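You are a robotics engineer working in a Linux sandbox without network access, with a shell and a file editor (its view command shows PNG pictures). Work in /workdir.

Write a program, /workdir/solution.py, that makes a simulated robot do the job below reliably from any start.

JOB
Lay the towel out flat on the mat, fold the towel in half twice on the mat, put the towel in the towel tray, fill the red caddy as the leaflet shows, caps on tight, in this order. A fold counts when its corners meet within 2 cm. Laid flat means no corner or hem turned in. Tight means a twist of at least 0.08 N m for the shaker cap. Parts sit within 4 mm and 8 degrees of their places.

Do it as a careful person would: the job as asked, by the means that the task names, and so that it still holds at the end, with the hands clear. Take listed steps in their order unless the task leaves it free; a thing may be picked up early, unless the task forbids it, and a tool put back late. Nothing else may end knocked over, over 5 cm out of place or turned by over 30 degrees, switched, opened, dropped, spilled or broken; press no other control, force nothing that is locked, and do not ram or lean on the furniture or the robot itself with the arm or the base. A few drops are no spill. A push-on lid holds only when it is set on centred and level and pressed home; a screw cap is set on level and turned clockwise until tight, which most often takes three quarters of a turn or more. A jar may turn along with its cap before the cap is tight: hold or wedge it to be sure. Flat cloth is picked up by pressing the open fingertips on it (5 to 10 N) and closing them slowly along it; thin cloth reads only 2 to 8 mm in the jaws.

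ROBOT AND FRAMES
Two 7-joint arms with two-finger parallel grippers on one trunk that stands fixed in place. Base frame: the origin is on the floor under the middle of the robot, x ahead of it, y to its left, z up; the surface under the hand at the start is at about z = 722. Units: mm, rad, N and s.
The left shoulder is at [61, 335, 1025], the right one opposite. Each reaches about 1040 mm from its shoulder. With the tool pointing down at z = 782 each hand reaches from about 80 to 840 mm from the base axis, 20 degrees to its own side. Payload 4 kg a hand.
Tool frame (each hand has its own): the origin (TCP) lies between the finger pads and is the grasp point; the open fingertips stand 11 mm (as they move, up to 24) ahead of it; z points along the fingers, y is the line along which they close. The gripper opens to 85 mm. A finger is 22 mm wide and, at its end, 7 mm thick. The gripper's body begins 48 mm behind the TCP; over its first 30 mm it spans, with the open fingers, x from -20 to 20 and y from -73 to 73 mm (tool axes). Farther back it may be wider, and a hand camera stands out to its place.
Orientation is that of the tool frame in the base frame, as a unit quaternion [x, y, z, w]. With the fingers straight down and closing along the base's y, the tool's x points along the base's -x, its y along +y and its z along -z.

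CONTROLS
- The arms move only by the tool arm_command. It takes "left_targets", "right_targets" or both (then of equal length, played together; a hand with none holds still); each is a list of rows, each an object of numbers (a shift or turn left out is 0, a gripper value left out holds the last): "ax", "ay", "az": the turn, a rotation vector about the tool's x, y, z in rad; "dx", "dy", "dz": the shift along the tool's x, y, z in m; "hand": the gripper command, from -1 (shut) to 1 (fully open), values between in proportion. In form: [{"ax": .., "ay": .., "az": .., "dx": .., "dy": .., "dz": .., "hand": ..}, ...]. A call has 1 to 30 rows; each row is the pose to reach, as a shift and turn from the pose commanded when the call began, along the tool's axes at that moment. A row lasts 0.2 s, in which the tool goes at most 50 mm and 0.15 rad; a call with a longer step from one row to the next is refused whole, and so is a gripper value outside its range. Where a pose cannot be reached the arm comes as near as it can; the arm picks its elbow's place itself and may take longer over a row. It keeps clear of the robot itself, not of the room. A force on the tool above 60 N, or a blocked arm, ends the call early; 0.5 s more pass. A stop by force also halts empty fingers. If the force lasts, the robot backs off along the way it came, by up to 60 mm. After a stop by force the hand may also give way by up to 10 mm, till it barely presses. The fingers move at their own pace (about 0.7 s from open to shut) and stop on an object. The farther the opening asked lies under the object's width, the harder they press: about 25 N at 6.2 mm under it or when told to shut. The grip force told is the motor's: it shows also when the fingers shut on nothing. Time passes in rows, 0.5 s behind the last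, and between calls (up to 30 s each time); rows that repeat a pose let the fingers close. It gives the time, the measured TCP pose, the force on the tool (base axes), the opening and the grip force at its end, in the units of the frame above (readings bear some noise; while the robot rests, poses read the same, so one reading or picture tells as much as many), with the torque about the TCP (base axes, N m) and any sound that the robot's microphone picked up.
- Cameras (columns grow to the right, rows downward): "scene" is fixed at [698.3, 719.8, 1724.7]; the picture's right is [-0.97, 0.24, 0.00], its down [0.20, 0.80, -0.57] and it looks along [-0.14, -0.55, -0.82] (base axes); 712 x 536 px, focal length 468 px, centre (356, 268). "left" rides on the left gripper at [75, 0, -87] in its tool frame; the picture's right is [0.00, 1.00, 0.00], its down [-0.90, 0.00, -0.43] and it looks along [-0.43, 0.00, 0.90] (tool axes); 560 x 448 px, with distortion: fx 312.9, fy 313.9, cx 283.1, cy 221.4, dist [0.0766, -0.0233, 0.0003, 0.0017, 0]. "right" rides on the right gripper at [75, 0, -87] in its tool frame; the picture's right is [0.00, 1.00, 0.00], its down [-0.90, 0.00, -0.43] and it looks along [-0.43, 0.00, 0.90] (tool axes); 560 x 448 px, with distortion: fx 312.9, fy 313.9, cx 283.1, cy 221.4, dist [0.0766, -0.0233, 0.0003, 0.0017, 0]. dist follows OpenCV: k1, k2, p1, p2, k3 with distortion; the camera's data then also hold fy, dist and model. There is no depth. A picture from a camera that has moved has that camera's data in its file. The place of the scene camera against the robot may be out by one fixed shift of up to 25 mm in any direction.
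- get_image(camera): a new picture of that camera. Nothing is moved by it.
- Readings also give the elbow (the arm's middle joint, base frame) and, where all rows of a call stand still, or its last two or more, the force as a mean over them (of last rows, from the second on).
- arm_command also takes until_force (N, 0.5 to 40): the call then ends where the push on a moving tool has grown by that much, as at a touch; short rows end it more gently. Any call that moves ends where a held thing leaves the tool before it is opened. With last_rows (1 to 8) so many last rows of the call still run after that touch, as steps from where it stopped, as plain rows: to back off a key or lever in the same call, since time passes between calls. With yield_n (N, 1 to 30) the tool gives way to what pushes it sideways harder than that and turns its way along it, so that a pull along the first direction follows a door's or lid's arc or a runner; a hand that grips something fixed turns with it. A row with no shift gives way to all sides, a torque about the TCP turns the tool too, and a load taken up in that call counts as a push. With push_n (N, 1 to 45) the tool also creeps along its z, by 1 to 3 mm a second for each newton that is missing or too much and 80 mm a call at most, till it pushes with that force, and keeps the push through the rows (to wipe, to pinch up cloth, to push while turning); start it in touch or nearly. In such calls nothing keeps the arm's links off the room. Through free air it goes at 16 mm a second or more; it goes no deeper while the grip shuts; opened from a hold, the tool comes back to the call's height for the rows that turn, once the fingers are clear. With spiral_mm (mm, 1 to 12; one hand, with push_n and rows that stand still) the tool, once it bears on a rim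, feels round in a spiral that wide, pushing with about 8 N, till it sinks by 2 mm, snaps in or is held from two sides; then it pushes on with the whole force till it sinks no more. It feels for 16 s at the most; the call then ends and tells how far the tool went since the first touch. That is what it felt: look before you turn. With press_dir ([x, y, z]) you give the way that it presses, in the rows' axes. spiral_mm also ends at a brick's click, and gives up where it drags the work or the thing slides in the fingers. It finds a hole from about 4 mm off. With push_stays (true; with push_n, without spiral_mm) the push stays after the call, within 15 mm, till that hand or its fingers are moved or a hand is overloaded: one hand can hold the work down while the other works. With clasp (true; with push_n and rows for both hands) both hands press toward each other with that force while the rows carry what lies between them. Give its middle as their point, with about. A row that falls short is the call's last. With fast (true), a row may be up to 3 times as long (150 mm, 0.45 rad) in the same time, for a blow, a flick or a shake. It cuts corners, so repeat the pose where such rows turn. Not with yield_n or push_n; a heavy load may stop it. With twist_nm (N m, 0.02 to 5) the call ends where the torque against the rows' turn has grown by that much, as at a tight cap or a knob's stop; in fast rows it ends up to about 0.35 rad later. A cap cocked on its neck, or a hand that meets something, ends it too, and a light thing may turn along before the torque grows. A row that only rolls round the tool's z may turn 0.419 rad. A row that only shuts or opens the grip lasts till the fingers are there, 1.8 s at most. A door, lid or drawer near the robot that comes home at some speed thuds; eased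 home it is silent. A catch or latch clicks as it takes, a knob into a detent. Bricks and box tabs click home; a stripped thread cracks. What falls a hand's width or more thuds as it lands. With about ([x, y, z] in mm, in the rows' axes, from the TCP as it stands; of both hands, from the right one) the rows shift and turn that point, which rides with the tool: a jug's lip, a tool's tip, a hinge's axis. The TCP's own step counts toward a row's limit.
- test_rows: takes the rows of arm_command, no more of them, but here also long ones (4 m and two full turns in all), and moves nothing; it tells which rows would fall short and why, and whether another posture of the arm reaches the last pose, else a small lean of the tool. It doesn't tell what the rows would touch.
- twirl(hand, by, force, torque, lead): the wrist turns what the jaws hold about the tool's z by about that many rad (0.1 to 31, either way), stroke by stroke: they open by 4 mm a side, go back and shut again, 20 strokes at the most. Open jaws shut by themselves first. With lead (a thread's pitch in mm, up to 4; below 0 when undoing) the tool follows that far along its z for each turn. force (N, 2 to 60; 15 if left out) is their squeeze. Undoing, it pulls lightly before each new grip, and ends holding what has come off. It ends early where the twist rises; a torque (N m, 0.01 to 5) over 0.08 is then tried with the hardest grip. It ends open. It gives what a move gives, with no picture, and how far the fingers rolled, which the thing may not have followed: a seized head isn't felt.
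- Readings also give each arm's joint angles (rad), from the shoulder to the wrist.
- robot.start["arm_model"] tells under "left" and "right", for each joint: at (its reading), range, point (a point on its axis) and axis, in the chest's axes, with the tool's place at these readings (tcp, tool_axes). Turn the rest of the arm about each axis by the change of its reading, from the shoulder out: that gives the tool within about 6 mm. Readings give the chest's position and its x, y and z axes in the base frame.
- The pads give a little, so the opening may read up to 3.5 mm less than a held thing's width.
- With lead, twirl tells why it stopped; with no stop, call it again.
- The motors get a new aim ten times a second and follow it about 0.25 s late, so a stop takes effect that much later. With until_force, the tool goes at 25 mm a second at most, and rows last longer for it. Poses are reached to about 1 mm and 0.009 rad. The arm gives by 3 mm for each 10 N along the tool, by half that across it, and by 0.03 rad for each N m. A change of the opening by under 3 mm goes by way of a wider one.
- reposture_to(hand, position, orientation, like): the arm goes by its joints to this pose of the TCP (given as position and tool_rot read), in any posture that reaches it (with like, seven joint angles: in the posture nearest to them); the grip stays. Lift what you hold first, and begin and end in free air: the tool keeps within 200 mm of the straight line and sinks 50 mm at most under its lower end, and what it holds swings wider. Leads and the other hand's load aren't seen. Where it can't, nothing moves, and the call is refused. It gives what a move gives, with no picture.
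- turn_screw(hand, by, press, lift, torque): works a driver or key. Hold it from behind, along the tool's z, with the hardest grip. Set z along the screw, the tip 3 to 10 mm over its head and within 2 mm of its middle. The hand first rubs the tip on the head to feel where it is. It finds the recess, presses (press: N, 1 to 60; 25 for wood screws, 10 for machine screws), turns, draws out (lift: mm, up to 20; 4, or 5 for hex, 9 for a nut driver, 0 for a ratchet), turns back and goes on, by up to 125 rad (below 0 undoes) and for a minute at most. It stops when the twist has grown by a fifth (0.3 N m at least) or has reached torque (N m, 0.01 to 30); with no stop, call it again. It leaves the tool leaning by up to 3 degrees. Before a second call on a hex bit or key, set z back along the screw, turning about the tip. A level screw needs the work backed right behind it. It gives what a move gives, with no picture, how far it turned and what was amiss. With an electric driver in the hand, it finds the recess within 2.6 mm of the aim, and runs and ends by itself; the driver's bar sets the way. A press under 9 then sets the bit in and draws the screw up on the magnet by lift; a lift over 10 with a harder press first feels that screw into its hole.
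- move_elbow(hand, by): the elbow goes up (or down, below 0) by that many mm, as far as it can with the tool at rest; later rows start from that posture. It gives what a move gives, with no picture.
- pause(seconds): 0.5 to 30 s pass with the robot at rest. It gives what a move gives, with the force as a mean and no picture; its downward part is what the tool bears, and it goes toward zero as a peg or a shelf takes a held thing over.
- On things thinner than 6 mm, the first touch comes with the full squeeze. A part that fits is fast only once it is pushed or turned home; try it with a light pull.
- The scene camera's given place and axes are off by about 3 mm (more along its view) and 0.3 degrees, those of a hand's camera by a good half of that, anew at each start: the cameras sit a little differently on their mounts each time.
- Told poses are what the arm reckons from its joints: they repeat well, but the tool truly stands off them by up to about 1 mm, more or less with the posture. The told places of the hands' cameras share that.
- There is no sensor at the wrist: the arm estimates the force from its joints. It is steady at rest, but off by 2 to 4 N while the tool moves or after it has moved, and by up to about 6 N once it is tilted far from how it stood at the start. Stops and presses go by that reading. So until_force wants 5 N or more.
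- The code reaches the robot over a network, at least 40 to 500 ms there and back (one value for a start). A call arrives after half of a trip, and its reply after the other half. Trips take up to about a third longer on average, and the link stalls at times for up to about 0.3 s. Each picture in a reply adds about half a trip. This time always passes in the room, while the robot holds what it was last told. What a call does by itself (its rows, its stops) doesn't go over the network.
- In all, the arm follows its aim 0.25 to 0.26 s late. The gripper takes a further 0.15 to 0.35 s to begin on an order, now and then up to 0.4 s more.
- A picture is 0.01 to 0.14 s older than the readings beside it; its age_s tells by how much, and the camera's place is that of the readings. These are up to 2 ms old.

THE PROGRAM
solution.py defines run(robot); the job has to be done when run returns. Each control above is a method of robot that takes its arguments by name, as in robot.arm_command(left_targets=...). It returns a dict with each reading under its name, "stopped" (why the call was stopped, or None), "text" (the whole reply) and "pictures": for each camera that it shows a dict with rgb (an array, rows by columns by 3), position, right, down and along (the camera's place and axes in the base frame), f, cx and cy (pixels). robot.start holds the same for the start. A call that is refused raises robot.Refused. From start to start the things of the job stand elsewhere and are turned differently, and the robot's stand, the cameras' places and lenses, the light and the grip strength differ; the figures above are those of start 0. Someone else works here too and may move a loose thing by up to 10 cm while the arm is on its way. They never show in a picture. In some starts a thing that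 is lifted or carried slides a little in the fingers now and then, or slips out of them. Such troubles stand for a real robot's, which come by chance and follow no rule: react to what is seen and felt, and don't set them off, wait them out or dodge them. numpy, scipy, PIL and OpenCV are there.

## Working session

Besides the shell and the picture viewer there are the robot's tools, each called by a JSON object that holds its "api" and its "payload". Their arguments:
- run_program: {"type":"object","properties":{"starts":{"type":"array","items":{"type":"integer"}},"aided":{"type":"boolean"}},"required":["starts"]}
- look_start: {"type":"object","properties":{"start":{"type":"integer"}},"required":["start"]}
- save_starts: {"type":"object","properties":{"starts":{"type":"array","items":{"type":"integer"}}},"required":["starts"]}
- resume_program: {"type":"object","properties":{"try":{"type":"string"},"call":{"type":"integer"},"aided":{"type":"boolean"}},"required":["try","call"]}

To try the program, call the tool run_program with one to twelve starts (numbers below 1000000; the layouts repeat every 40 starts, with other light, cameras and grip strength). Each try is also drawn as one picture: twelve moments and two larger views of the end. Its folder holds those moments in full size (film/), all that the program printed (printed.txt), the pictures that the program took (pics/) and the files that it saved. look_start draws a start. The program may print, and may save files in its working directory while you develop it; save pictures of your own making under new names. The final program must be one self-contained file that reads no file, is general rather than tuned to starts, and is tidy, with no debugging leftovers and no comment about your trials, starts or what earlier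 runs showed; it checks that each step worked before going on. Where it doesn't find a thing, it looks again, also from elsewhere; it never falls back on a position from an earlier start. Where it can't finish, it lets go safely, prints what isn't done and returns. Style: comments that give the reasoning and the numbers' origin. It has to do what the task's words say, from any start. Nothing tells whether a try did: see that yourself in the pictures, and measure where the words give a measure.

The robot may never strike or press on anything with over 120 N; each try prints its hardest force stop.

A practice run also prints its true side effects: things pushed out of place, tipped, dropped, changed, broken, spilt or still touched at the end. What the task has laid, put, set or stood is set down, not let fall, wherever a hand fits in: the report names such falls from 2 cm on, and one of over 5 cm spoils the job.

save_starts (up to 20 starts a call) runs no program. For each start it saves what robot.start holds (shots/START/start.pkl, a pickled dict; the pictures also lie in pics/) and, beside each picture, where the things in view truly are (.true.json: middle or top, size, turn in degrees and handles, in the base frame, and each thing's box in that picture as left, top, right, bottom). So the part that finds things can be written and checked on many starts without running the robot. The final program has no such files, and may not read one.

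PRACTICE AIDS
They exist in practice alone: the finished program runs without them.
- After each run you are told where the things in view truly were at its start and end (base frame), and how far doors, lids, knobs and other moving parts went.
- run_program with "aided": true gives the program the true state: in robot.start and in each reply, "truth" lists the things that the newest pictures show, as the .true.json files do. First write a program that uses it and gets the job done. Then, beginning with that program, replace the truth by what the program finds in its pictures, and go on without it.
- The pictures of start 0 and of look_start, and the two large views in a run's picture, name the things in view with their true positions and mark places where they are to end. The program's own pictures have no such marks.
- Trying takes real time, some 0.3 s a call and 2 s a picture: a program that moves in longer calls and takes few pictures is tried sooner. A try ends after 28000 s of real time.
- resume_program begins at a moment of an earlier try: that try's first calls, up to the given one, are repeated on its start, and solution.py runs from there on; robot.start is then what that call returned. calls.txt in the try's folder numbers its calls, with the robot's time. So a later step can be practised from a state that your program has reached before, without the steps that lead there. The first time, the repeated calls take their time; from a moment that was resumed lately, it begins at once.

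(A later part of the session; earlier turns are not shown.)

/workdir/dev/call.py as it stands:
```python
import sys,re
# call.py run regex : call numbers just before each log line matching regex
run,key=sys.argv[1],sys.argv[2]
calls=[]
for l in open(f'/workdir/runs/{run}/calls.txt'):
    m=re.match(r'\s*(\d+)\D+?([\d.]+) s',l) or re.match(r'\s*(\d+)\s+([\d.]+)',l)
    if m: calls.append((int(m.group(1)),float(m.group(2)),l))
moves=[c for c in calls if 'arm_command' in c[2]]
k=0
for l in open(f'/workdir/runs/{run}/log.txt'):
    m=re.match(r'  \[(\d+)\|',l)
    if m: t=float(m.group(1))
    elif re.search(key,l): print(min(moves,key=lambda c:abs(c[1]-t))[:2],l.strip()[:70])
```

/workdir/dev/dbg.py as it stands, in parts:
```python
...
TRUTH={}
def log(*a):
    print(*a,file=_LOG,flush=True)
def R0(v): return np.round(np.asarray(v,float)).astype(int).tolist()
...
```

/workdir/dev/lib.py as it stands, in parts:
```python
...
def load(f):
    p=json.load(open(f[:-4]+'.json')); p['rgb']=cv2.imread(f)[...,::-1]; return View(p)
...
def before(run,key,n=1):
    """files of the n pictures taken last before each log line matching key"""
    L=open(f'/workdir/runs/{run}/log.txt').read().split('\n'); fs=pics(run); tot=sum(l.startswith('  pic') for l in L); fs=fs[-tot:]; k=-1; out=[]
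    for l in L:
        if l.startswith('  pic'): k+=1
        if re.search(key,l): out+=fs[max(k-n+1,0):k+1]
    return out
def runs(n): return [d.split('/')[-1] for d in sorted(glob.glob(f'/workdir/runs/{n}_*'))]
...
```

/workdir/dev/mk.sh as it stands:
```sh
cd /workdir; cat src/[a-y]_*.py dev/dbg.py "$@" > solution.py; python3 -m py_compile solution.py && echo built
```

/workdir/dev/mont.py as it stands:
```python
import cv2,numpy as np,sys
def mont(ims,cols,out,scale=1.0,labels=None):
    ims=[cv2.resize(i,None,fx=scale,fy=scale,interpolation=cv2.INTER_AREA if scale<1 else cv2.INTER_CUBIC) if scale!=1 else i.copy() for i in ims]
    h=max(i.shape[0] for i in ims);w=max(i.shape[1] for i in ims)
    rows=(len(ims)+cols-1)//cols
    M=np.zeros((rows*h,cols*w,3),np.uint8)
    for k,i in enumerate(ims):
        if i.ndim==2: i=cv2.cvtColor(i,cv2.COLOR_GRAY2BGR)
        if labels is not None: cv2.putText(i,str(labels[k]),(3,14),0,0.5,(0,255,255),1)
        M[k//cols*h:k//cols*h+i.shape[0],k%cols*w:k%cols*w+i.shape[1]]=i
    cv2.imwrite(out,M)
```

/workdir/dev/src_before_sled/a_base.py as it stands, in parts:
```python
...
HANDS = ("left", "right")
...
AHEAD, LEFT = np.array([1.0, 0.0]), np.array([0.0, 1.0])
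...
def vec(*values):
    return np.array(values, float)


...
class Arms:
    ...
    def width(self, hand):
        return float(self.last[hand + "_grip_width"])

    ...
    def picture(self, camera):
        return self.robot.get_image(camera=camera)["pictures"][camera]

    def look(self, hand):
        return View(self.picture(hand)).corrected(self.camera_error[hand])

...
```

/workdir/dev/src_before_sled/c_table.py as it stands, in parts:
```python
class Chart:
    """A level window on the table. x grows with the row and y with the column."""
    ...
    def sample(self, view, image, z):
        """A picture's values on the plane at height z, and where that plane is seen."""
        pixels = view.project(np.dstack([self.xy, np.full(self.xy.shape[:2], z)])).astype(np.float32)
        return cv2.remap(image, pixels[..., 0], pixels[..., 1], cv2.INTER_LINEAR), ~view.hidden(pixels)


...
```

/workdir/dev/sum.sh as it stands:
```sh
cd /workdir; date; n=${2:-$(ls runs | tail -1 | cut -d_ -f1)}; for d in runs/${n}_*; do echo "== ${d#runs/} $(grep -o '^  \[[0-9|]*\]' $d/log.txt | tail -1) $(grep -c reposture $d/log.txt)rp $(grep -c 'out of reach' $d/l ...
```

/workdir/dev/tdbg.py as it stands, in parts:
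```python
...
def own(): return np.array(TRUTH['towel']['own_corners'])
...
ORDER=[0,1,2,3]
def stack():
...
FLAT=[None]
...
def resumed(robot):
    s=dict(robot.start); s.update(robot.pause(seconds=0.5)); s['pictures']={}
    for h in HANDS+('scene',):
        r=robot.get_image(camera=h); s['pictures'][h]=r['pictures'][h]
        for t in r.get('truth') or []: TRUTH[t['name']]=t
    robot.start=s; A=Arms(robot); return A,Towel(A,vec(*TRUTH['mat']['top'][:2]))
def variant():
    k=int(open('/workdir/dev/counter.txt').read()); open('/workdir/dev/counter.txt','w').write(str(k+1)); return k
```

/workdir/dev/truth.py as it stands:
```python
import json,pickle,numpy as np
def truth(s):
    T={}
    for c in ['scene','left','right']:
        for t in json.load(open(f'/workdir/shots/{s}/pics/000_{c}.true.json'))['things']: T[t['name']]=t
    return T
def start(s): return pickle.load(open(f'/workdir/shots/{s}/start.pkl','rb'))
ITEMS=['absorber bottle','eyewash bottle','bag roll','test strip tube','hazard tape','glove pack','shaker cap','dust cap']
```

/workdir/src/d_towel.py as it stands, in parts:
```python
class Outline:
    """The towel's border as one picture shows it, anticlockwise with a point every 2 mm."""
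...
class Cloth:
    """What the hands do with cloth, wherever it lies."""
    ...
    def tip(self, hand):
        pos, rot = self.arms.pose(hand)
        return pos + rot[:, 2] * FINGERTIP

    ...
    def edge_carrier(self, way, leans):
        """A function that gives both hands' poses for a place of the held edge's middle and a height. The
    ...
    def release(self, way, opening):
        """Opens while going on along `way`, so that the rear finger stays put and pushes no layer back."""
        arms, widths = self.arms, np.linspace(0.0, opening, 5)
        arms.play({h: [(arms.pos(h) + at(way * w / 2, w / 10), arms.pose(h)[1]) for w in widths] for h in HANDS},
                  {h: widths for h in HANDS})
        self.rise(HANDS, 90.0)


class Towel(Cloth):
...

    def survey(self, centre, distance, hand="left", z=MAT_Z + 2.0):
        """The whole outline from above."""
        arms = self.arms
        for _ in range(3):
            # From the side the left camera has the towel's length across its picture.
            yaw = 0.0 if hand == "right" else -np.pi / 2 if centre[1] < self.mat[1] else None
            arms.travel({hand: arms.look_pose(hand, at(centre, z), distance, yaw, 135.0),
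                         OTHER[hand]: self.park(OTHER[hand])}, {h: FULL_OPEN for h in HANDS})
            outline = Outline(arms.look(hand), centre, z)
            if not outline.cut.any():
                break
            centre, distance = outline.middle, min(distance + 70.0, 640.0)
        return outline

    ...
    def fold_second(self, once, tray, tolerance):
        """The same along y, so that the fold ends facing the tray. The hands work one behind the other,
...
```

```bash
cd /workdir; bash dev/sum.sh '^R (?!tray)|^R [^t]'
```

```text
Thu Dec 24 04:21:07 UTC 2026
== 073_start11   [353|668] 0rp 0oor
R mat [651,4]
R seen 420 [82,211,227,260] d3 [90,101,153,187,219,244] d2 [101,244] 0.32 63
R flat [388,394,279,293] [21,3] 0.923 0.96 27 err [3,1,5,16]
R flat [395,395,294,292] [2,3] 0.965 1.0 7 err [2,2,3,2]
R seen 380 [199,199,296,297] pairs [5,2] [4,-1]
R mis 2 [199,296]
R w left 4.4
R w right 3.7
R seen 330 [207,198,152,149] 35 [[-7,-23],[1,3],[3,11],[2,9]] dz 4 top 36
R mis 13 [148,200]
R seen 330 [204,195,148,153] 34 [[-6,-22],[-2,0],[4,10],[4,12]] dz 2 top 34
R mis 11 [148,200]
== 073_start13   [199|458] 1rp 5oor
R mat [498,6]
R seen 420 [88,197,271,221] d3 [70,112,134,179,195,236] d2 [112,236] 0.29 60
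R SETBACK the towel's third corner isn't in view
R seen 420 [475,590,505,336] d3 [61,157,210,259,361,412] d2 [43,106] 0.09 527
R SETBACK the fingers met something hard above the towel
R seen 420 [403,651,507,291] d3 [113,174,205,264,369,433] d2 [41,134] 0.11 524
R SETBACK the fingers met something hard above the towel
R seen 420 [451,642,569,278] d3 [125,173,207,261,368,432] d2 [51,140] 0.1 525
R SETBACK the fingers met something hard above the towel
== 073_start14   [578|1136] 0rp 0oor
R mat [600,105]
R seen 420 [102,170,210,268] d3 [71,96,104,164,167,227] d2 [92,227] 0.27 57
R flat [222,306,327,325] [18,19] 0.7 0.74 33 err [4,16,94,33]
R SETBACK the towel doesn't lie flat
R seen 420 [217,302,320,319] d3 [160,287,311,352,354,432] d2 [287,432] 0.74 33
R flat [365,394,287,291] [9,9] 0.912 0.96 17 err [7,15,13,5]
R flat [392,393,293,287] [4,9] 0.947 0.99 9 err [4,2,5,6]
R flat [393,393,289,295] [6,7] 0.953 1.0 7 err [6,5,3,4]
R flat [398,371,291,290] [9,5] 0.923 0.97 19 err [8,6,4,4]
R flat [394,397,289,294] [6,5] 0.957 1.0 8 err [1,3,1,6]
R seen 380 [197,197,293,294] pairs [7,3] [3,-3]
R mis 5 [199,296]
R w left 4.4
R w right 4.8
R seen 330 [200,216,143,152] 63 [[-19,-42],[3,12],[10,14],[5,16]] dz 1 top 44
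R mis 6 [148,200]
R seen 330 [199,224,138,176] 77 [[-29,-45],[8,17],[16,17],[5,11]] dz 2 top 32
R mis 49 [148,200]
== 073_start17   [482|1010] 1rp 3oor
R mat [549,6]
R seen 420 [103,179,251,259] d3 [77,104,109,160,162,218] d2 [103,218] 0.3 57
R flat [345,380,252,299] [26,7] 0.831 0.86 21 err [3,6,29,44]
R flat [390,396,257,301] [6,6] 0.908 0.94 18 err [2,4,27,1]
R SETBACK the towel doesn't lie flat
R seen 420 [381,387,251,294] d3 [229,299,391,393,454,488] d2 [299,488] 0.94 18
R flat [377,394,263,278] [22,14] 0.874 0.9 29 err [21,4,6,21]
R flat [386,399,292,295] [5,4] 0.961 0.99 8 err [2,0,5,1]
R seen 380 [194,202,294,298] pairs [23,1] [2,4]
R mis 8 [199,296]
R w left 8.3
R w right 4.0
R seen 330 [200,197,152,147] 14 [[-2,-9],[3,4],[0,4],[-1,1]] dz 2 top 21
R mis 8 [148,200]
R seen 330 [202,195,150,157] 14 [[-4,-7],[2,5],[2,6],[0,-4]] dz 4 top 25
R mis 15 [148,200]
== 073_start19   [447|845] 0rp 0oor
R mat [600,8]
R seen 420 [81,179,186,268] d3 [82,112,116,149,166,203] d2 [103,203] 0.26 59
R flat [346,394,289,292] [15,2] 0.886 0.93 29 err [53,8,4,2]
R flat [359,387,286,280] [10,12] 0.869 0.91 30 err [10,7,2,12]
R flat [392,391,293,289] [3,6] 0.946 0.99 8 err [4,1,1,3]
R seen 380 [198,196,291,293] pairs [5,1] [2,-2]
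R mis 5 [199,296]
R w left 6.5
R w right 4.4
R seen 330 [213,195,148,151] 25 [[-11,-12],[0,4],[6,4],[6,5]] dz 5 top 29
R mis 10 [148,200]
R seen 330 [210,195,151,153] 18 [[-8,-9],[-2,3],[4,4],[5,2]] dz 7 top 25
R mis 12 [148,200]
== 073_start22   [320|609] 0rp 0oor
R mat [598,9]
R seen 420 [98,186,274,208] d3 [125,127,131,137,180,232] d2 [119,232] 0.29 58
R flat [351,386,276,294] [17,2] 0.875 0.91 22 err [1,4,5,43]
R flat [393,393,291,291] [4,4] 0.953 0.99 8 err [5,2,3,2]
R seen 380 [198,198,292,294] pairs [4,2] [3,0]
R mis 1 [199,296]
R w left 3.8
R w right 3.5
R seen 330 [227,195,143,173] 30 [[-16,-12],[3,10],[8,4],[5,-2]] dz 15 top 28
R mis 39 [148,200]
R seen 330 [235,190,156,191] 47 [[-21,-12],[7,18],[9,2],[4,-8]] dz 23 top 28
R mis 64 [148,200]
== 073_start28   [486|955] 0rp 0oor
R mat [598,4]
R seen 420 [83,188,253,191] d3 [42,108,133,146,156,157] d2 [108,157] 0.23 57
R SETBACK the right hand doesn't hold the towel
R seen 420 [199,250,133,142] d3 [86,108,140,162,173,244] d2 [106,244] 0.26 57
R flat [379,393,285,294] [9,9] 0.932 0.97 18 err [5,17,12,1]
R flat [379,396,281,291] [5,6] 0.922 0.97 12 err [5,6,8,3]
R flat [390,398,290,294] [6,5] 0.96 1.0 13 err [6,10,10,3]
R seen 380 [198,199,296,300] pairs [-1,9] [3,3]
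R mis 4 [199,296]
R w left 7.2
R w right 4.3
R seen 330 [197,198,155,146] 26 [[-7,-13],[7,6],[-6,6],[5,2]] dz 17 top 30
R mis 10 [148,200]
R seen 330 [204,192,144,161] 22 [[-4,-11],[7,6],[-2,11],[0,-5]] dz 15 top 27
R mis 22 [148,200]
== 073_start30   [394|687] 1rp 3oor
R mat [602,54]
R seen 420 [70,207,270,243] d3 [95,111,130,179,186,248] d2 [111,248] 0.31 65
R SETBACK the arms stopped short with the towel
R seen 420 [65,232,286,222] d3 [97,110,133,155,180,232] d2 [110,232] 0.3 66
R flat [391,385,261,205] [8,5] 0.75 0.77 21 err [80,4,3,16]
R flat [392,398,297,294] [4,3] 0.97 1.0 9 err [2,4,1,5]
R seen 380 [199,198,296,300] pairs [7,-2] [5,-2]
R mis 5 [199,296]
R w left 3.6
R w right 4.4
R seen 330 [204,195,153,156] 25 [[-3,-18],[7,4],[1,6],[-4,7]] dz 2 top 31
R mis 15 [148,200]
R seen 330 [214,193,155,160] 29 [[0,-10],[13,8],[1,6],[-13,-5]] dz 0 top 26
R mis 26 [148,200]
== 073_start31   [552|1185] 0rp 0oor
R mat [651,56]
R seen 420 [80,210,265,238] d3 [99,103,116,149,156,216] d2 [103,216] 0.31 50
R flat [372,283,238,209] [27,20] 0.585 0.61 52 err [41,44,115,15]
R SETBACK the towel doesn't lie flat
R seen 420 [363,276,233,205] d3 [163,176,210,264,359,384] d2 [176,384] 0.61 52
R flat [346,302,176,246] [22,16] 0.548 0.58 33 err [35,49,70,50]
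R SETBACK the towel doesn't lie flat
R seen 420 [339,295,173,240] d3 [156,199,255,331,346,360] d2 [199,360] 0.58 33
R flat [390,302,263,244] [26,23] 0.706 0.73 29 err [25,66,81,6]
R SETBACK the towel doesn't lie flat
R seen 420 [381,294,257,239] d3 [170,177,276,361,381,391] d2 [177,391] 0.73 29
R flat [313,330,244,296] [21,7] 0.722 0.75 33 err [5,3,43,85]
R SETBACK the towel doesn't lie flat
== 073_start32   [1030|1852] 0rp 2oor
R mat [650,106]
R seen 420 [140,151,275,213] d3 [106,116,127,151,166,233] d2 [110,233] 0.29 58
R flat [396,355,245,273] [9,11] 0.802 0.83 28 err [7,29,35,10]
R SETBACK the towel doesn't lie flat
R seen 420 [386,349,239,267] d3 [206,270,348,388,420,453] d2 [270,453] 0.83 28
R flat [385,396,291,294] [7,4] 0.95 0.98 13 err [8,9,2,0]
R flat [392,391,295,290] [5,9] 0.951 0.98 12 err [3,7,7,2]
R flat [396,394,294,293] [5,7] 0.96 0.99 11 err [2,7,7,2]
R flat [397,396,294,293] [7,3] 0.966 1.0 11 err [1,9,3,2]
R flat [397,397,292,296] [7,5] 0.968 1.0 12 err [0,8,4,1]
R flat [398,391,294,291] [6,8] 0.952 0.98 13 err [1,10,4,8]
R flat [400,392,290,296] [8,9] 0.96 0.99 15 err [1,8,8,4]
R SETBACK the towel doesn't lie flat
R seen 420 [391,383,284,289] d3 [290,291,378,395,480,486] d2 [291,486] 0.99 15
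R SETBACK the towel's third corner isn't in view
R seen 420 [274,234,147,118] d3 [110,155,161,191,252,315] d2 [155,315] 0.3 38
R flat [392,384,257,256] [16,10] 0.824 0.84 19 err [4,49,45,5]
R flat [393,396,291,298] [15,3] 0.964 0.99 15 err [5,14,1,3]
R flat [396,394,295,291] [14,6] 0.959 0.98 15 err [4,12,3,4]
R flat [390,400,296,273] [8,15] 0.928 0.96 26 err [4,7,23,7]
R flat [396,397,291,296] [4,5] 0.967 0.99 9 err [5,4,4,4]
R seen 380 [199,200,298,299] pairs [5,-1] [5,-2]
R mis 4 [199,296]
R w left 4.4
R w right 3.6
R seen 330 [206,203,155,146] 18 [[1,-10],[3,0],[0,4],[-5,6]] dz 8 top 26
R mis 18 [148,200]
R seen 330 [203,199,156,143] 18 [[0,-11],[2,2],[-1,4],[0,4]] dz 10 top 32
R mis 13 [148,200]
== 073_start38   [612|1183] 2rp 2oor
R mat [500,56]
R seen 420 [151,167,250,137] d3 [76,106,122,143,166,191] d2 [106,191] 0.26 58
R flat [371,389,295,280] [9,19] 0.901 0.94 22 err [13,2,3,25]
R flat [394,392,291,292] [2,2] 0.955 0.99 9 err [3,1,2,1]
R SETBACK the arms stopped short with the towel
R seen 420 [183,345,206,253] d3 [63,176,201,235,241,346] d2 [176,346] 0.46 62
R SETBACK the right hand can't reach the towel at [454.  80. 724.]
R seen 420 [213,134,185,168] d3 [124,138,153,160,169,276] d2 [138,276] 0.24 82
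R flat [383,386,258,245] [7,4] 0.806 0.83 27 err [4,16,40,4]
R flat [390,395,293,295] [6,2] 0.959 1.0 16 err [2,7,2,2]
R seen 380 [201,188,296,305] pairs [7,-7] [-6,-8]
R mis 18 [199,296]
R w left 5.3
R w right 4.4
R seen 330 [206,190,144,158] 34 [[-6,-20],[4,0],[11,9],[-10,11]] dz 1 top 33
R mis 12 [148,200]
R seen 330 [211,189,147,161] 38 [[-5,-24],[8,5],[11,11],[-13,7]] dz 0 top 36
R mis 19 [148,200]
== 073_start9   [713|1574] 0rp 0oor
R mat [603,8]
R seen 420 [140,150,239,258] d3 [101,111,113,117,183,216] d2 [106,216] 0.32 58
R flat [380,390,289,290] [5,3] 0.931 0.97 9 err [3,3,4,5]
R flat [394,393,292,290] [2,7] 0.95 0.99 8 err [2,7,2,0]
R seen 380 [202,186,295,294] pairs [8,2] [-14,-31]
R mis 18 [199,296]
R w left 3.7
R w right 3.7
R seen 330 [205,197,143,179] 64 [[-18,-32],[3,1],[16,22],[-2,9]] dz 4 top 28
R mis 54 [148,200]
R SETBACK the left hand doesn't hold the towel
R seen 420 [198,190,140,175] d3 [10,25,28,42,48,69] d2 [25,69] 0.28 22
R SETBACK the right hand doesn't hold the towel
R seen 420 [356,233,356,164] d3 [50,83,115,193,244,282] d2 [82,267] 0.33 59
R SETBACK the towel's third corner isn't in view
R seen 420 [204,278,148,401] d3 [81,88,108,140,172,228] d2 [88,228] 0.26 60
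R flat [346,270,244,190] [23,16] 0.547 0.57 43 err [119,32,40,22]
R SETBACK the towel doesn't lie flatgrep: warning: ? at start of expression
grep: warning: ? at start of expression
grep: warning: ? at start of expression
grep: warning: ? at start of expression
grep: warning: ? at start of expression
grep: warning: ? at start of expression
grep: warning: ? at start of expression
grep: warning: ? at start of expression
grep: warning: ? at start of expression
grep: warning: ? at start of expression
grep: warning: ? at start of expression
grep: warning: ? at start of expression
```

```bash
cd /workdir; cat dev/lib.py; ls runs/073_start11/pics | tail -8; ls runs/073_start11/film; grep -A22 "> pinch_layers left" runs/073_start11/log.txt | cut -c1-220
```

```text
import sys,glob,json,os,re;sys.path.insert(0,'/workdir/dev')
exec(''.join(open(f).read() for f in sorted(glob.glob('/workdir/src/[a-y]_*.py'))))
from truth import truth,start,ITEMS
from mont import mont
def pics(run): return [f for f in sorted(glob.glob(f'/workdir/runs/{run}/pics/*.png')) if not os.path.basename(f).startswith('000')]
def load(f):
    p=json.load(open(f[:-4]+'.json')); p['rgb']=cv2.imread(f)[...,::-1]; return View(p)
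def bgr(v): return np.ascontiguousarray(v.rgb[...,::-1].astype(np.uint8))
def dot(im,p,c=(0,0,255),r=4): cv2.circle(im,(int(round(p[0])),int(round(p[1]))),r,c,1)
def R0(v): return np.round(np.asarray(v,float)).astype(int).tolist()
def R1(v): return np.round(np.asarray(v,float),1).tolist()
def logpics(run):
    """[(file, truth corners or None, previous log line)]"""
    L=open(f'/workdir/runs/{run}/log.txt').read().split('\n'); fs=pics(run); out=[]
    for i,l in enumerate(L):
        if l.startswith('  pic'):
            m=re.search(r'T (\[\[.*\]\])',l); out.append([None,np.array(eval(m.group(1)),float) if m else None,L[i-1]])
    for o,f in zip(out,fs[-len(out):]): o[0]=f
    return out
def dataset(n='019'):
    out={}
    for d in sorted(glob.glob(f'/workdir/runs/{n}_*')):
        run=d.split('/')[-1]; M=json.load(open(d+'/meta.json')); fs=pics(run)[-len(M['meta']):]
        out[int(run.split('start')[1])]=([dict(m,file=f) for m,f in zip(M['meta'],fs)],M['truth'])
    return out
def before(run,key,n=1):
    """files of the n pictures taken last before each log line matching key"""
    L=open(f'/workdir/runs/{run}/log.txt').read().split('\n'); fs=pics(run); tot=sum(l.startswith('  pic') for l in L); fs=fs[-tot:]; k=-1; out=[]
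    for l in L:
        if l.startswith('  pic'): k+=1
        if re.search(key,l): out+=fs[max(k-n+1,0):k+1]
    return out
def runs(n): return [d.split('/')[-1] for d in sorted(glob.glob(f'/workdir/runs/{n}_*'))]
PAL=np.array([(0,0,0),(255,255,255),(0,0,255),(0,128,255),(0,255,255),(0,200,0),(180,180,0),(255,60,0),(200,0,150)],np.uint8)
147_left.json
147_left.png
153_right.json
153_right.png
163_left.json
163_left.png
181_right.json
181_right.png
00_0s.png
01_17s.png
02_46s.png
03_67s.png
04_92s.png
05_110s.png
06_139s.png
07_166s.png
08_210s.png
09_249s.png
10_313s.png
11_354s.png
> pinch_layers left [478.0, -88.8] [1.0, 0.0] 1.0
  [266|472] n18 l [467,-89,791]>[468,-90,792] w80.3 F[0,-3,3]  
  [270|475] n6 l [467,-89,749]>[467,-89,749] w80.3 F[2,-5,1] {'until_force': 14.0} 
  [272|476] n3 l [467,-89,741]>[467,-89,742] w80.3 F[2,-5,2]  
  [277|490] n12 l [458,-89,747]>[460,-89,746] w4.4 F[2,-3,9] {'push_n': 9.0, 'press_dir': [-0.8414709848078967, -8.628068430923933e-16, 0.540302305868139]} 
< pinch_layers None
  pic 27 left T [[436,23,725],[438,-199,723],[441,-201,723],[440,26,723]] 0.45 753.0
R w left 4.4
> pinch_layers right [629.1, -87.3] [1.0, 0.0] -0.22
  [281|501] n12 r [632,-87,790]>[633,-88,791] w80.3 F[0,-1,1]  
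  [285|509] n6 r [632,-87,748]>[632,-86,748] w80.3 F[0,-1,0] {'until_force': 14.0} 
  [286|512] n2 r [632,-87,740]>[631,-87,740] w80.3 F[0,0,-1]  
  [291|525] n12 r [634,-87,751]>[637,-86,749] w3.7 F[-2,0,11] {'push_n': 9.0, 'press_dir': [0.21822962308086824, 4.792949141208427e-16, 0.9758974493306056]} 
< pinch_layers None
  pic 28 right T [[455,27,725],[461,-204,724],[462,-205,723],[458,29,723]] 0.39 756.0
R w right 3.7
> lay_down [561.0, -135.5] [-0.0, -1.0] 110.0
  [294|536] n7 l [466,-82,892]>[467,-83,888] w4.4 F[2,-2,-1] r [637,-85,893]>[635,-87,885] w3.7 F[0,-1,0]  
  [297|543] n6 l [471,57,879]>[471,57,877] w4.4 F[1,-3,0] r [639,48,879]>[639,47,879] w3.7 F[-1,-2,-2]  
  [300|556] n11 l [471,-111,762]>[471,-111,763] w4.4 F[1,-2,1] r [642,-110,762]>[643,-110,762] w3.7 F[0,0,0]  
  [302|561] n4 l [471,-136,752]>[472,-135,753] w4.4 F[1,-2,4] r [642,-135,752]>[642,-135,753] w3.7 F[-1,1,1]  
  [304|566] n5 l [472,-157,757]>[471,-157,756] w44.4 F[1,-3,-1] r [642,-157,757]>[642,-157,757] w44.0 F[-1,0,-1]  
  [305|569] n2 l [471,-157,846]>[471,-157,846] w44.4 F[0,-3,0] r [642,-157,847]>[642,-157,847] w44.0 F[0,0,-1]  
```

```bash
cd /workdir/dev; cat mont.py; cat > t6.py <<'E'
from lib import *
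ims=[]
for s in (11,14,38,30,19,28,22,17):
    run='073_start%d'%s; f=before(run,'R seen 330')[0]; v=load(f); D=[d for d in json.load(open(f'/workdir/runs/{run}/outl.json')) if d['distance']==330][0]
    C=np.array(D['own'])[D['order']]; c=C.mean(0)
    ch=Chart((c[0]-40,c[1]-180),(c[0]+230,c[1]+60),0.75); im=ch.sample(v,v.rgb,724)[0][...,::-1].astype(np.uint8).copy()
    for k,p in enumerate(C): q=(p[:2]-ch.low)/0.75; cv2.putText(im,str(k),(int(q[1])-3,int(q[0])+4),0,0.4,(0,0,255),1)
    cv2.putText(im,str(s),(5,15),0,0.5,(255,255,255),1); ims.append(im[:360,:320])
cv2.imwrite('/tmp/a.png',np.vstack([np.hstack(ims[:4]),np.hstack(ims[4:])]))
E
python3 t6.py
```

```text
import cv2,numpy as np,sys
def mont(ims,cols,out,scale=1.0,labels=None):
    ims=[cv2.resize(i,None,fx=scale,fy=scale,interpolation=cv2.INTER_AREA if scale<1 else cv2.INTER_CUBIC) if scale!=1 else i.copy() for i in ims]
    h=max(i.shape[0] for i in ims);w=max(i.shape[1] for i in ims)
    rows=(len(ims)+cols-1)//cols
    M=np.zeros((rows*h,cols*w,3),np.uint8)
    for k,i in enumerate(ims):
        if i.ndim==2: i=cv2.cvtColor(i,cv2.COLOR_GRAY2BGR)
        if labels is not None: cv2.putText(i,str(labels[k]),(3,14),0,0.5,(0,255,255),1)
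        M[k//cols*h:k//cols*h+i.shape[0],k%cols*w:k%cols*w+i.shape[1]]=i
    cv2.imwrite(out,M)
```

View /tmp/a.png

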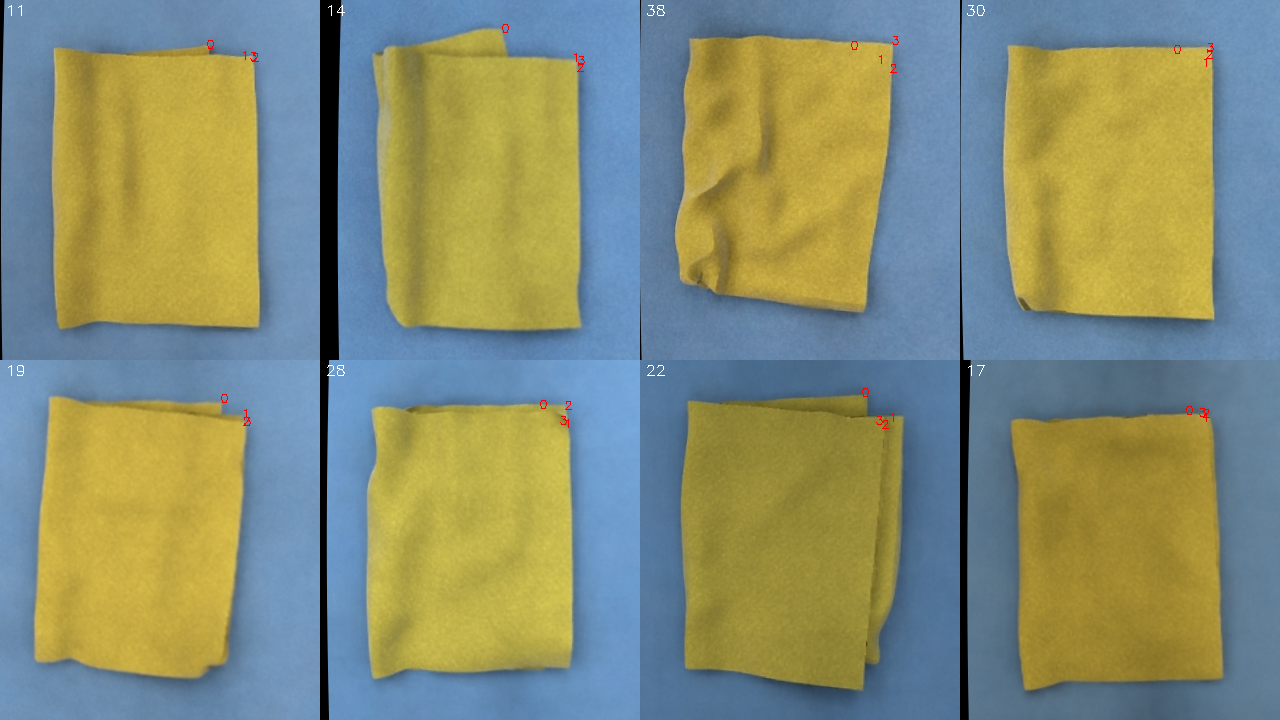

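```bash
cd /workdir; grep -n "get_image" runs/073_start11/calls.txt | tail -6; cat > dev/e33.py <<'E'
def snap(A,w,cam='left'):
    A.picture(cam); C=own()[ORDER]; t=(Cloth(A).tip('left')); log('R',w,'tip',R0(t),str(R0(C-t)).replace(', ',','),'top',round(TRUTH['towel']['top_z']-722),[A.width(h) for h in HANDS])
def body(robot):
    A,T=resumed(robot); ORDER[:]=json.load(open('/workdir/runs/073_start11/outl.json'))[-1]['order']; FLAT[0]=own()
    o=Outline(A.look('left')); tray=(T.mat+vec(-90,-395),0.0)
    sw=T.sweep
    def sweep(st,step=35.0):
        for s in st: sw([s],step); snap(A,'sweep')
    T.sweep=sweep
    ri=T.rise
    def rise(h,by): snap(A,'open'); ri(h,by); snap(A,'risen')
    T.rise=rise
    T.fold_second(o,tray,60.0)
E
bash dev/mk.sh dev/tdbg.py dev/e33.py; python3 dev/call.py 073_start11 'R seen 380'
```

```text
107:107 257.0 s get_image
109:109 259.0 s get_image
115:115 277.0 s get_image
120:120 291.4 s get_image
129:129 312.6 s get_image
144:144 353.1 s get_image
built
(108, 258.6) R seen 380 [199, 199, 296, 297] pairs [5, 2] [4, -1]
```

{"api": "resume_program", "payload": {"try": "073_start11", "call": 109, "aided": true}}

```text
start 11: the program ran to its end; ended at 335 s after 43 calls; force stops 0; side effects: none; picture: runs/074_start11/film.png
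truly, at the start (base frame, mm): towel middle [863.0, 188.0, 739.0], its own corners [[804.0, 228.0, 723.0], [902.0, 251.0, 723.0], [947.0, 176.0, 742.0], [773.0, 44.0, 723.0]], 32% lying open; mat top [650.0, 5.0, 722.0], turned -90.0 degrees; tray top [560.0, -390.0, 724.0], turned -90.0 degrees; spill kit caddy middle [519.0, 466.0, 736.0], turned 103.0 degrees; absorber bottle middle [742.0, 518.0, 757.0], turned -65.0 degrees; eyewash bottle middle [848.0, 284.0, 757.0], turned -98.0 degrees; bag roll middle [770.0, 390.0, 755.0], turned -46.0 degrees; test strip tube middle [666.0, 463.0, 750.0], turned 137.0 degrees; hazard tape middle [600.0, 139.0, 731.0], turned -51.0 degrees; glove pack middle [704.0, 329.0, 750.0], turned -14.0 degrees; shaker cap middle [668.0, 522.0, 727.0], turned -147.0 degrees; dust cap middle [436.0, 205.0, 732.0], turned -81.0 degrees
truly, at the end (base frame, mm): towel middle [546.0, -100.0, 729.0], its own corners [[454.0, -24.0, 726.0], [440.0, -68.0, 726.0], [449.0, -41.0, 723.0], [458.0, -21.0, 723.0]], 25% lying open; mat top [650.0, 5.0, 722.0], turned -90.0 degrees; tray top [560.0, -390.0, 724.0], turned -90.0 degrees; spill kit caddy middle [519.0, 466.0, 736.0], turned 103.0 degrees; absorber bottle middle [742.0, 518.0, 757.0], turned -65.0 degrees; eyewash bottle middle [848.0, 284.0, 757.0], turned -98.0 degrees; bag roll middle [770.0, 390.0, 755.0], turned -46.0 degrees; test strip tube middle [666.0, 463.0, 750.0], turned 137.0 degrees; hazard tape middle [600.0, 139.0, 731.0], turned -51.0 degrees; glove pack middle [704.0, 329.0, 750.0], turned -14.0 degrees; shaker cap middle [668.0, 522.0, 727.0], turned -147.0 degrees; dust cap middle [436.0, 205.0, 732.0], turned -81.0 degrees; towel tray middle [560.0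, -390.0, 735.0], turned -90.0 degrees; lockout padlock middle [490.0, -743.0, 755.0], turned -8.0 degrees
```

```bash
cd /workdir; bash dev/sum.sh '^R'; cd dev; python3 - <<'E'
from lib import *
r=runs('074')[0]; fs=before(r,'R (w|sweep|open|risen|seen)')
mont([cv2.imread(f)[130:448,100:460] for f in fs],5,'/tmp/a.png',0.75,range(len(fs)))
E
```

```text
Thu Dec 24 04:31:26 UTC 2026
== 074_start11   [331|475] 0rp 0oor
R w left 5.2
R w right 4.1
R sweep tip [480,-90,773] [[-38,-88,-49],[-36,-90,-50],[-25,105,-50],[-29,103,-48]] top 80 [5.2,4.1]
R sweep tip [482,-90,873] [[-34,-8,-104],[-32,-7,-112],[-23,-2,-124],[-30,2,-115]] top 179 [4.8,4.1]
R sweep tip [482,-20,878] [[-34,1,-104],[-32,3,-112],[-23,8,-124],[-30,7,-116]] top 183 [4.8,4.1]
R sweep tip [484,49,860] [[-36,9,-102],[-34,11,-112],[-24,16,-124],[-31,16,-117]] top 165 [4.8,4.1]
R sweep tip [484,45,851] [[-37,1,-104],[-35,2,-113],[-26,5,-125],[-32,6,-118]] top 156 [4.8,4.1]
R sweep tip [484,-45,802] [[-40,28,-79],[-33,56,-79],[-24,77,-79],[-30,75,-77]] top 109 [4.8,4.1]
R sweep tip [484,-79,773] [[-40,58,-47],[-32,83,-50],[-23,104,-50],[-28,102,-47]] top 80 [4.8,4.1]
R sweep tip [483,-111,743] [[-39,76,-17],[-31,99,-20],[-22,119,-20],[-27,117,-17]] top 50 [4.8,4.1]
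R sweep tip [484,-123,737] [[-41,76,-12],[-33,100,-14],[-24,120,-14],[-28,118,-11]] top 45 [4.8,4.1]
R sweep tip [485,-134,733] [[-43,74,-8],[-34,98,-10],[-25,118,-10],[-29,116,-7]] top 40 [4.8,4.1]
R open tip [484,-157,736] [[-44,89,-10],[-35,116,-13],[-26,136,-13],[-30,133,-10]] top 41 [44.4,44.0]
R risen tip [484,-157,826] [[-44,89,-100],[-35,116,-103],[-26,136,-103],[-30,133,-100]] top 42 [44.4,44.0]
R seen 330 [206,206,144,146] 50 [[-10,-30],[-1,-2],[8,18],[4,14]] dz 3 top 42
R mis 9 [148,200]
```

View /tmp/a.png

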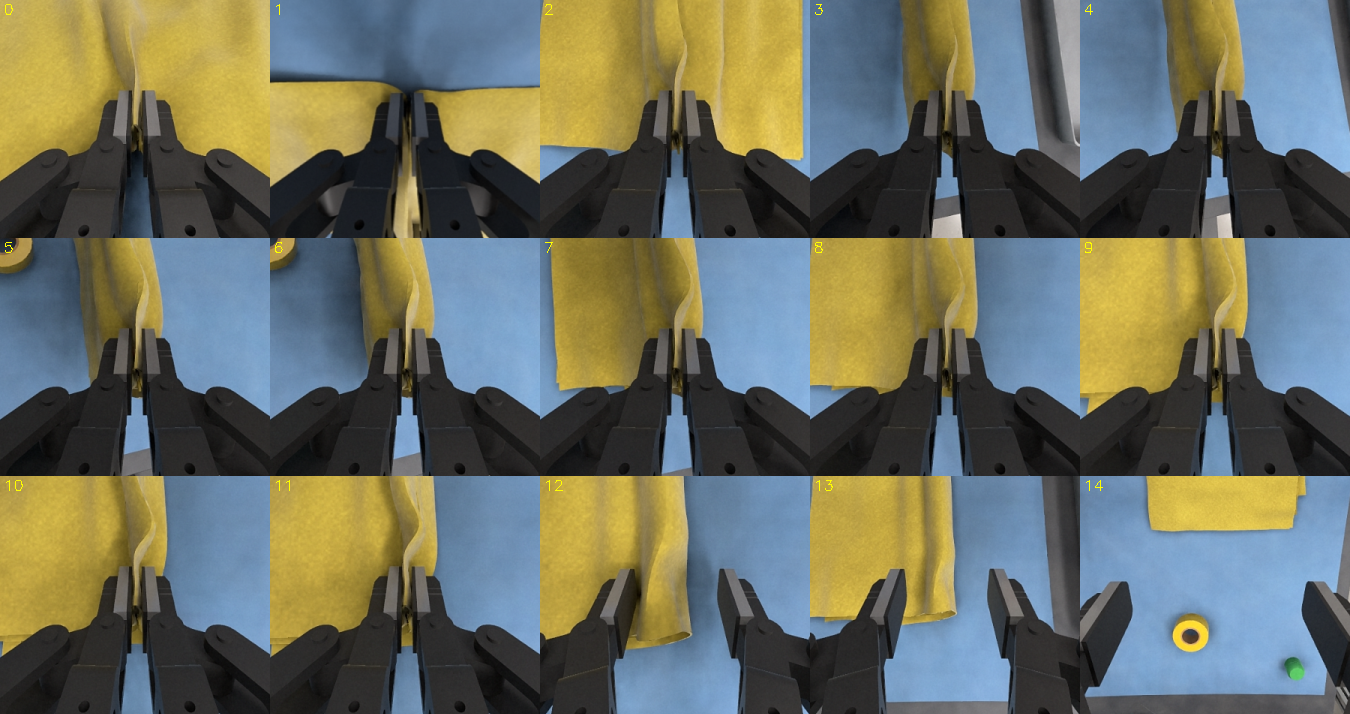

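```bash
cd /workdir; grep -n "get_image" runs/074_start11/calls.txt | sed -n 1,60p | tail -16 | head -6; cat > dev/e34.py <<'E'
def snap(A,w,cam='left'):
    A.picture(cam); C=own()[ORDER]; t=(Cloth(A).tip('left')); log('R',w,'tip',R0(t),str(R0(C-t)).replace(', ',','),'top',round(TRUTH['towel']['top_z']-722),[A.width(h) for h in HANDS])
def body(robot):
    A,T=resumed(robot); ORDER[:]=json.load(open('/workdir/runs/073_start11/outl.json'))[-1]['order']; FLAT[0]=own()
    k=variant(); H=116.0
    sgn,th,thr,prof=[(-1,0.0,0.0,1),(1,0.0,0.0,0),(1,0.9,0.5,0),(-1,0.5,0.5,0)][k]
    way=LEFT*sgn; end=vec(560,-165 if sgn<0 else 60)
    def leans(z): return (vec(0.6,-sgn*th if th else -0.3*(z>60)),vec(-0.22,-sgn*thr))
    st=T.edge_carrier(way,leans)
    P=[[(185,H+16),(180,H+6),(90,H-41),(55,45),(25,14+8*th)],[(265,H+16),(255,H+4),(170,H-18),(100,H-42),(55,45),(25,14)]][prof]
    for i,(d,z) in enumerate(P):
        T.sweep([st(end-way*d,z)],25.0)
        if i in (0,2,len(P)-1): snap(A,'z%d'%z)
    T.sweep([st(end,4.0+10*th)],8.0); T.release(way,44.0 if not th else 24.0); snap(A,'end'); log('R',*stack())
E
bash dev/mk.sh dev/tdbg.py dev/e34.py; echo 0 > dev/counter.txt; python3 dev/call.py 074_start11 'R sweep' | head -3; grep -n "" runs/074_start11/calls.txt | sed -n 120,135p
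```

```text
114:114 263.0 s get_image
120:120 281.3 s get_image
125:125 300.7 s get_image
127:127 303.1 s get_image
129:129 305.5 s get_image
131:131 307.7 s get_image
built
(126, 302.7) R sweep tip [480, -90, 773] [[-38,-88,-49],[-36,-90,-50],[-25,105,-50]
(128, 305.1) R sweep tip [482, -90, 873] [[-34,-8,-104],[-32,-7,-112],[-23,-2,-124]
(130, 307.3) R sweep tip [482, -20, 878] [[-34,1,-104],[-32,3,-112],[-23,8,-124],[-
120:120 281.3 s get_image
121:121 285.6 s arm_command
122:122 289.0 s arm_command
123:123 290.3 s arm_command
124:124 300.3 s arm_command
125:125 300.7 s get_image
126:126 302.7 s arm_command
127:127 303.1 s get_image
128:128 305.1 s arm_command
129:129 305.5 s get_image
130:130 307.3 s arm_command
131:131 307.7 s get_image
132:132 309.5 s arm_command
133:133 310.0 s get_image
134:134 311.4 s arm_command
135:135 311.8 s get_image
```

{"api": "resume_program", "payload": {"try": "074_start11", "call": 129, "aided": true}}

```text
start 11: the program ran to its end; ended at 327 s after 17 calls; force stops 0; side effects: none; picture: runs/075_start11/film.png
truly, at the start (base frame, mm): towel middle [863.0, 188.0, 739.0], its own corners [[804.0, 228.0, 723.0], [902.0, 251.0, 723.0], [947.0, 176.0, 742.0], [773.0, 44.0, 723.0]], 32% lying open; mat top [650.0, 5.0, 722.0], turned -90.0 degrees; tray top [560.0, -390.0, 724.0], turned -90.0 degrees; spill kit caddy middle [519.0, 466.0, 736.0], turned 103.0 degrees; absorber bottle middle [742.0, 518.0, 757.0], turned -65.0 degrees; eyewash bottle middle [848.0, 284.0, 757.0], turned -98.0 degrees; bag roll middle [770.0, 390.0, 755.0], turned -46.0 degrees; test strip tube middle [666.0, 463.0, 750.0], turned 137.0 degrees; hazard tape middle [600.0, 139.0, 731.0], turned -51.0 degrees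; glove pack middle [704.0, 329.0, 750.0], turned -14.0 degrees; shaker cap middle [668.0, 522.0, 727.0], turned -147.0 degrees; dust cap middle [436.0, 205.0, 732.0], turned -81.0 degrees
truly, at the end (base frame, mm): towel middle [547.0, -133.0, 729.0], its own corners [[455.0, -56.0, 726.0], [441.0, -98.0, 726.0], [450.0, -74.0, 723.0], [458.0, -54.0, 723.0]], 25% lying open; mat top [650.0, 5.0, 722.0], turned -90.0 degrees; tray top [560.0, -390.0, 724.0], turned -90.0 degrees; spill kit caddy middle [519.0, 466.0, 736.0], turned 103.0 degrees; absorber bottle middle [742.0, 518.0, 757.0], turned -65.0 degrees; eyewash bottle middle [848.0, 284.0, 757.0], turned -98.0 degrees; bag roll middle [770.0, 390.0, 755.0], turned -46.0 degrees; test strip tube middle [666.0, 463.0, 750.0], turned 137.0 degrees; glove pack middle [704.0, 329.0, 750.0], turned -14.0 degrees; shaker cap middle [668.0, 522.0, 727.0], turned -147.0 degrees; towel tray middle [560.0, -390.0, 735.0], turned -90.0 degrees; leaflet middle [902.0, -416.0, 804.0], turned -89.0 degrees
```

{"api": "resume_program", "payload": {"try": "074_start11", "call": 129, "aided": true}}

```text
start 11: the program ran to its end; ended at 326 s after 16 calls; force stops 0; side effects: none; picture: runs/076_start11/film.png
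truly, at the start (base frame, mm): towel middle [863.0, 188.0, 739.0], its own corners [[804.0, 228.0, 723.0], [902.0, 251.0, 723.0], [947.0, 176.0, 742.0], [773.0, 44.0, 723.0]], 32% lying open; mat top [650.0, 5.0, 722.0], turned -90.0 degrees; tray top [560.0, -390.0, 724.0], turned -90.0 degrees; spill kit caddy middle [519.0, 466.0, 736.0], turned 103.0 degrees; absorber bottle middle [742.0, 518.0, 757.0], turned -65.0 degrees; eyewash bottle middle [848.0, 284.0, 757.0], turned -98.0 degrees; bag roll middle [770.0, 390.0, 755.0], turned -46.0 degrees; test strip tube middle [666.0, 463.0, 750.0], turned 137.0 degrees; hazard tape middle [600.0, 139.0, 731.0], turned -51.0 degrees; glove pack middle [704.0, 329.0, 750.0], turned -14.0 degrees; shaker cap middle [668.0, 522.0, 727.0], turned -147.0 degrees; dust cap middle [436.0, 205.0, 732.0], turned -81.0 degrees
truly, at the end (base frame, mm): towel middle [541.0, 24.0, 727.0], its own corners [[442.0, -30.0, 723.0], [439.0, -37.0, 726.0], [440.0, -39.0, 725.0], [450.0, -44.0, 724.0]], 25% lying open; mat top [650.0, 5.0, 722.0], turned -90.0 degrees; tray top [560.0, -390.0, 724.0], turned -90.0 degrees; spill kit caddy middle [519.0, 466.0, 736.0], turned 103.0 degrees; absorber bottle middle [742.0, 518.0, 757.0], turned -65.0 degrees; eyewash bottle middle [848.0, 284.0, 757.0], turned -98.0 degrees; bag roll middle [770.0, 390.0, 755.0], turned -46.0 degrees; hazard tape middle [600.0, 139.0, 731.0], turned -51.0 degrees; glove pack middle [704.0, 329.0, 750.0], turned -14.0 degrees; dust cap middle [436.0, 205.0, 732.0], turned -81.0 degrees
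```

{"api": "resume_program", "payload": {"try": "074_start11", "call": 129, "aided": true}}

```text
start 11: the program ran to its end; ended at 327 s after 16 calls; force stops 0; side effects: none; picture: runs/077_start11/film.png
truly, at the start (base frame, mm): towel middle [863.0, 188.0, 739.0], its own corners [[804.0, 228.0, 723.0], [902.0, 251.0, 723.0], [947.0, 176.0, 742.0], [773.0, 44.0, 723.0]], 32% lying open; mat top [650.0, 5.0, 722.0], turned -90.0 degrees; tray top [560.0, -390.0, 724.0], turned -90.0 degrees; spill kit caddy middle [519.0, 466.0, 736.0], turned 103.0 degrees; absorber bottle middle [742.0, 518.0, 757.0], turned -65.0 degrees; eyewash bottle middle [848.0, 284.0, 757.0], turned -98.0 degrees; bag roll middle [770.0, 390.0, 755.0], turned -46.0 degrees; test strip tube middle [666.0, 463.0, 750.0], turned 137.0 degrees; hazard tape middle [600.0, 139.0, 731.0], turned -51.0 degrees; glove pack middle [704.0, 329.0, 750.0], turned -14.0 degrees; shaker cap middle [668.0, 522.0, 727.0], turned -147.0 degrees; dust cap middle [436.0, 205.0, 732.0], turned -81.0 degrees
truly, at the end (base frame, mm): towel middle [548.0, 17.0, 727.0], its own corners [[457.0, -45.0, 723.0], [443.0, -44.0, 726.0], [448.0, -49.0, 726.0], [462.0, -56.0, 723.0]], 27% lying open; mat top [650.0, 5.0, 722.0], turned -90.0 degrees; tray top [560.0, -390.0, 724.0], turned -90.0 degrees; spill kit caddy middle [519.0, 466.0, 736.0], turned 103.0 degrees; absorber bottle middle [742.0, 518.0, 757.0], turned -65.0 degrees; eyewash bottle middle [848.0, 284.0, 757.0], turned -98.0 degrees; bag roll middle [770.0, 390.0, 755.0], turned -46.0 degrees; test strip tube middle [666.0, 463.0, 750.0], turned 137.0 degrees; hazard tape middle [600.0, 139.0, 731.0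], turned -51.0 degrees; glove pack middle [704.0, 329.0, 750.0], turned -14.0 degrees; shaker cap middle [668.0, 522.0, 727.0], turned -147.0 degrees; dust cap middle [436.0, 205.0, 732.0], turned -81.0 degrees
```

{"api": "resume_program", "payload": {"try": "074_start11", "call": 129, "aided": true}}

```text
start 11: the program ran to its end; ended at 326 s after 16 calls; force stops 0; side effects: none; picture: runs/078_start11/film.png
truly, at the start (base frame, mm): towel middle [863.0, 188.0, 739.0], its own corners [[804.0, 228.0, 723.0], [902.0, 251.0, 723.0], [947.0, 176.0, 742.0], [773.0, 44.0, 723.0]], 32% lying open; mat top [650.0, 5.0, 722.0], turned -90.0 degrees; tray top [560.0, -390.0, 724.0], turned -90.0 degrees; spill kit caddy middle [519.0, 466.0, 736.0], turned 103.0 degrees; absorber bottle middle [742.0, 518.0, 757.0], turned -65.0 degrees; eyewash bottle middle [848.0, 284.0, 757.0], turned -98.0 degrees; bag roll middle [770.0, 390.0, 755.0], turned -46.0 degrees; test strip tube middle [666.0, 463.0, 750.0], turned 137.0 degrees; hazard tape middle [600.0, 139.0, 731.0], turned -51.0 degrees; glove pack middle [704.0, 329.0, 750.0], turned -14.0 degrees; shaker cap middle [668.0, 522.0, 727.0], turned -147.0 degrees; dust cap middle [436.0, 205.0, 732.0], turned -81.0 degrees
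truly, at the end (base frame, mm): towel middle [549.0, -126.0, 730.0], its own corners [[453.0, -55.0, 726.0], [446.0, -90.0, 725.0], [452.0, -65.0, 723.0], [459.0, -48.0, 723.0]], 25% lying open; mat top [650.0, 5.0, 722.0], turned -90.0 degrees; tray top [560.0, -390.0, 724.0], turned -90.0 degrees; spill kit caddy middle [519.0, 466.0, 736.0], turned 103.0 degrees; absorber bottle middle [742.0, 518.0, 757.0], turned -65.0 degrees; eyewash bottle middle [848.0, 284.0, 757.0], turned -98.0 degrees; bag roll middle [770.0, 390.0, 755.0], turned -46.0 degrees; test strip tube middle [666.0, 463.0, 750.0], turned 137.0 degrees; hazard tape middle [600.0, 139.0, 731.0], turned -51.0 degrees; glove pack middle [704.0, 329.0, 750.0], turned -14.0 degrees; shaker cap middle [668.0, 522.0, 727.0], turned -147.0 degrees; dust cap middle [436.0, 205.0, 732.0], turned -81.0 degrees; towel tray middle [560.0, -390.0, 735.0], turned -90.0 degrees; leaflet middle [902.0, -416.0, 804.0], turned -89.0 degrees
```

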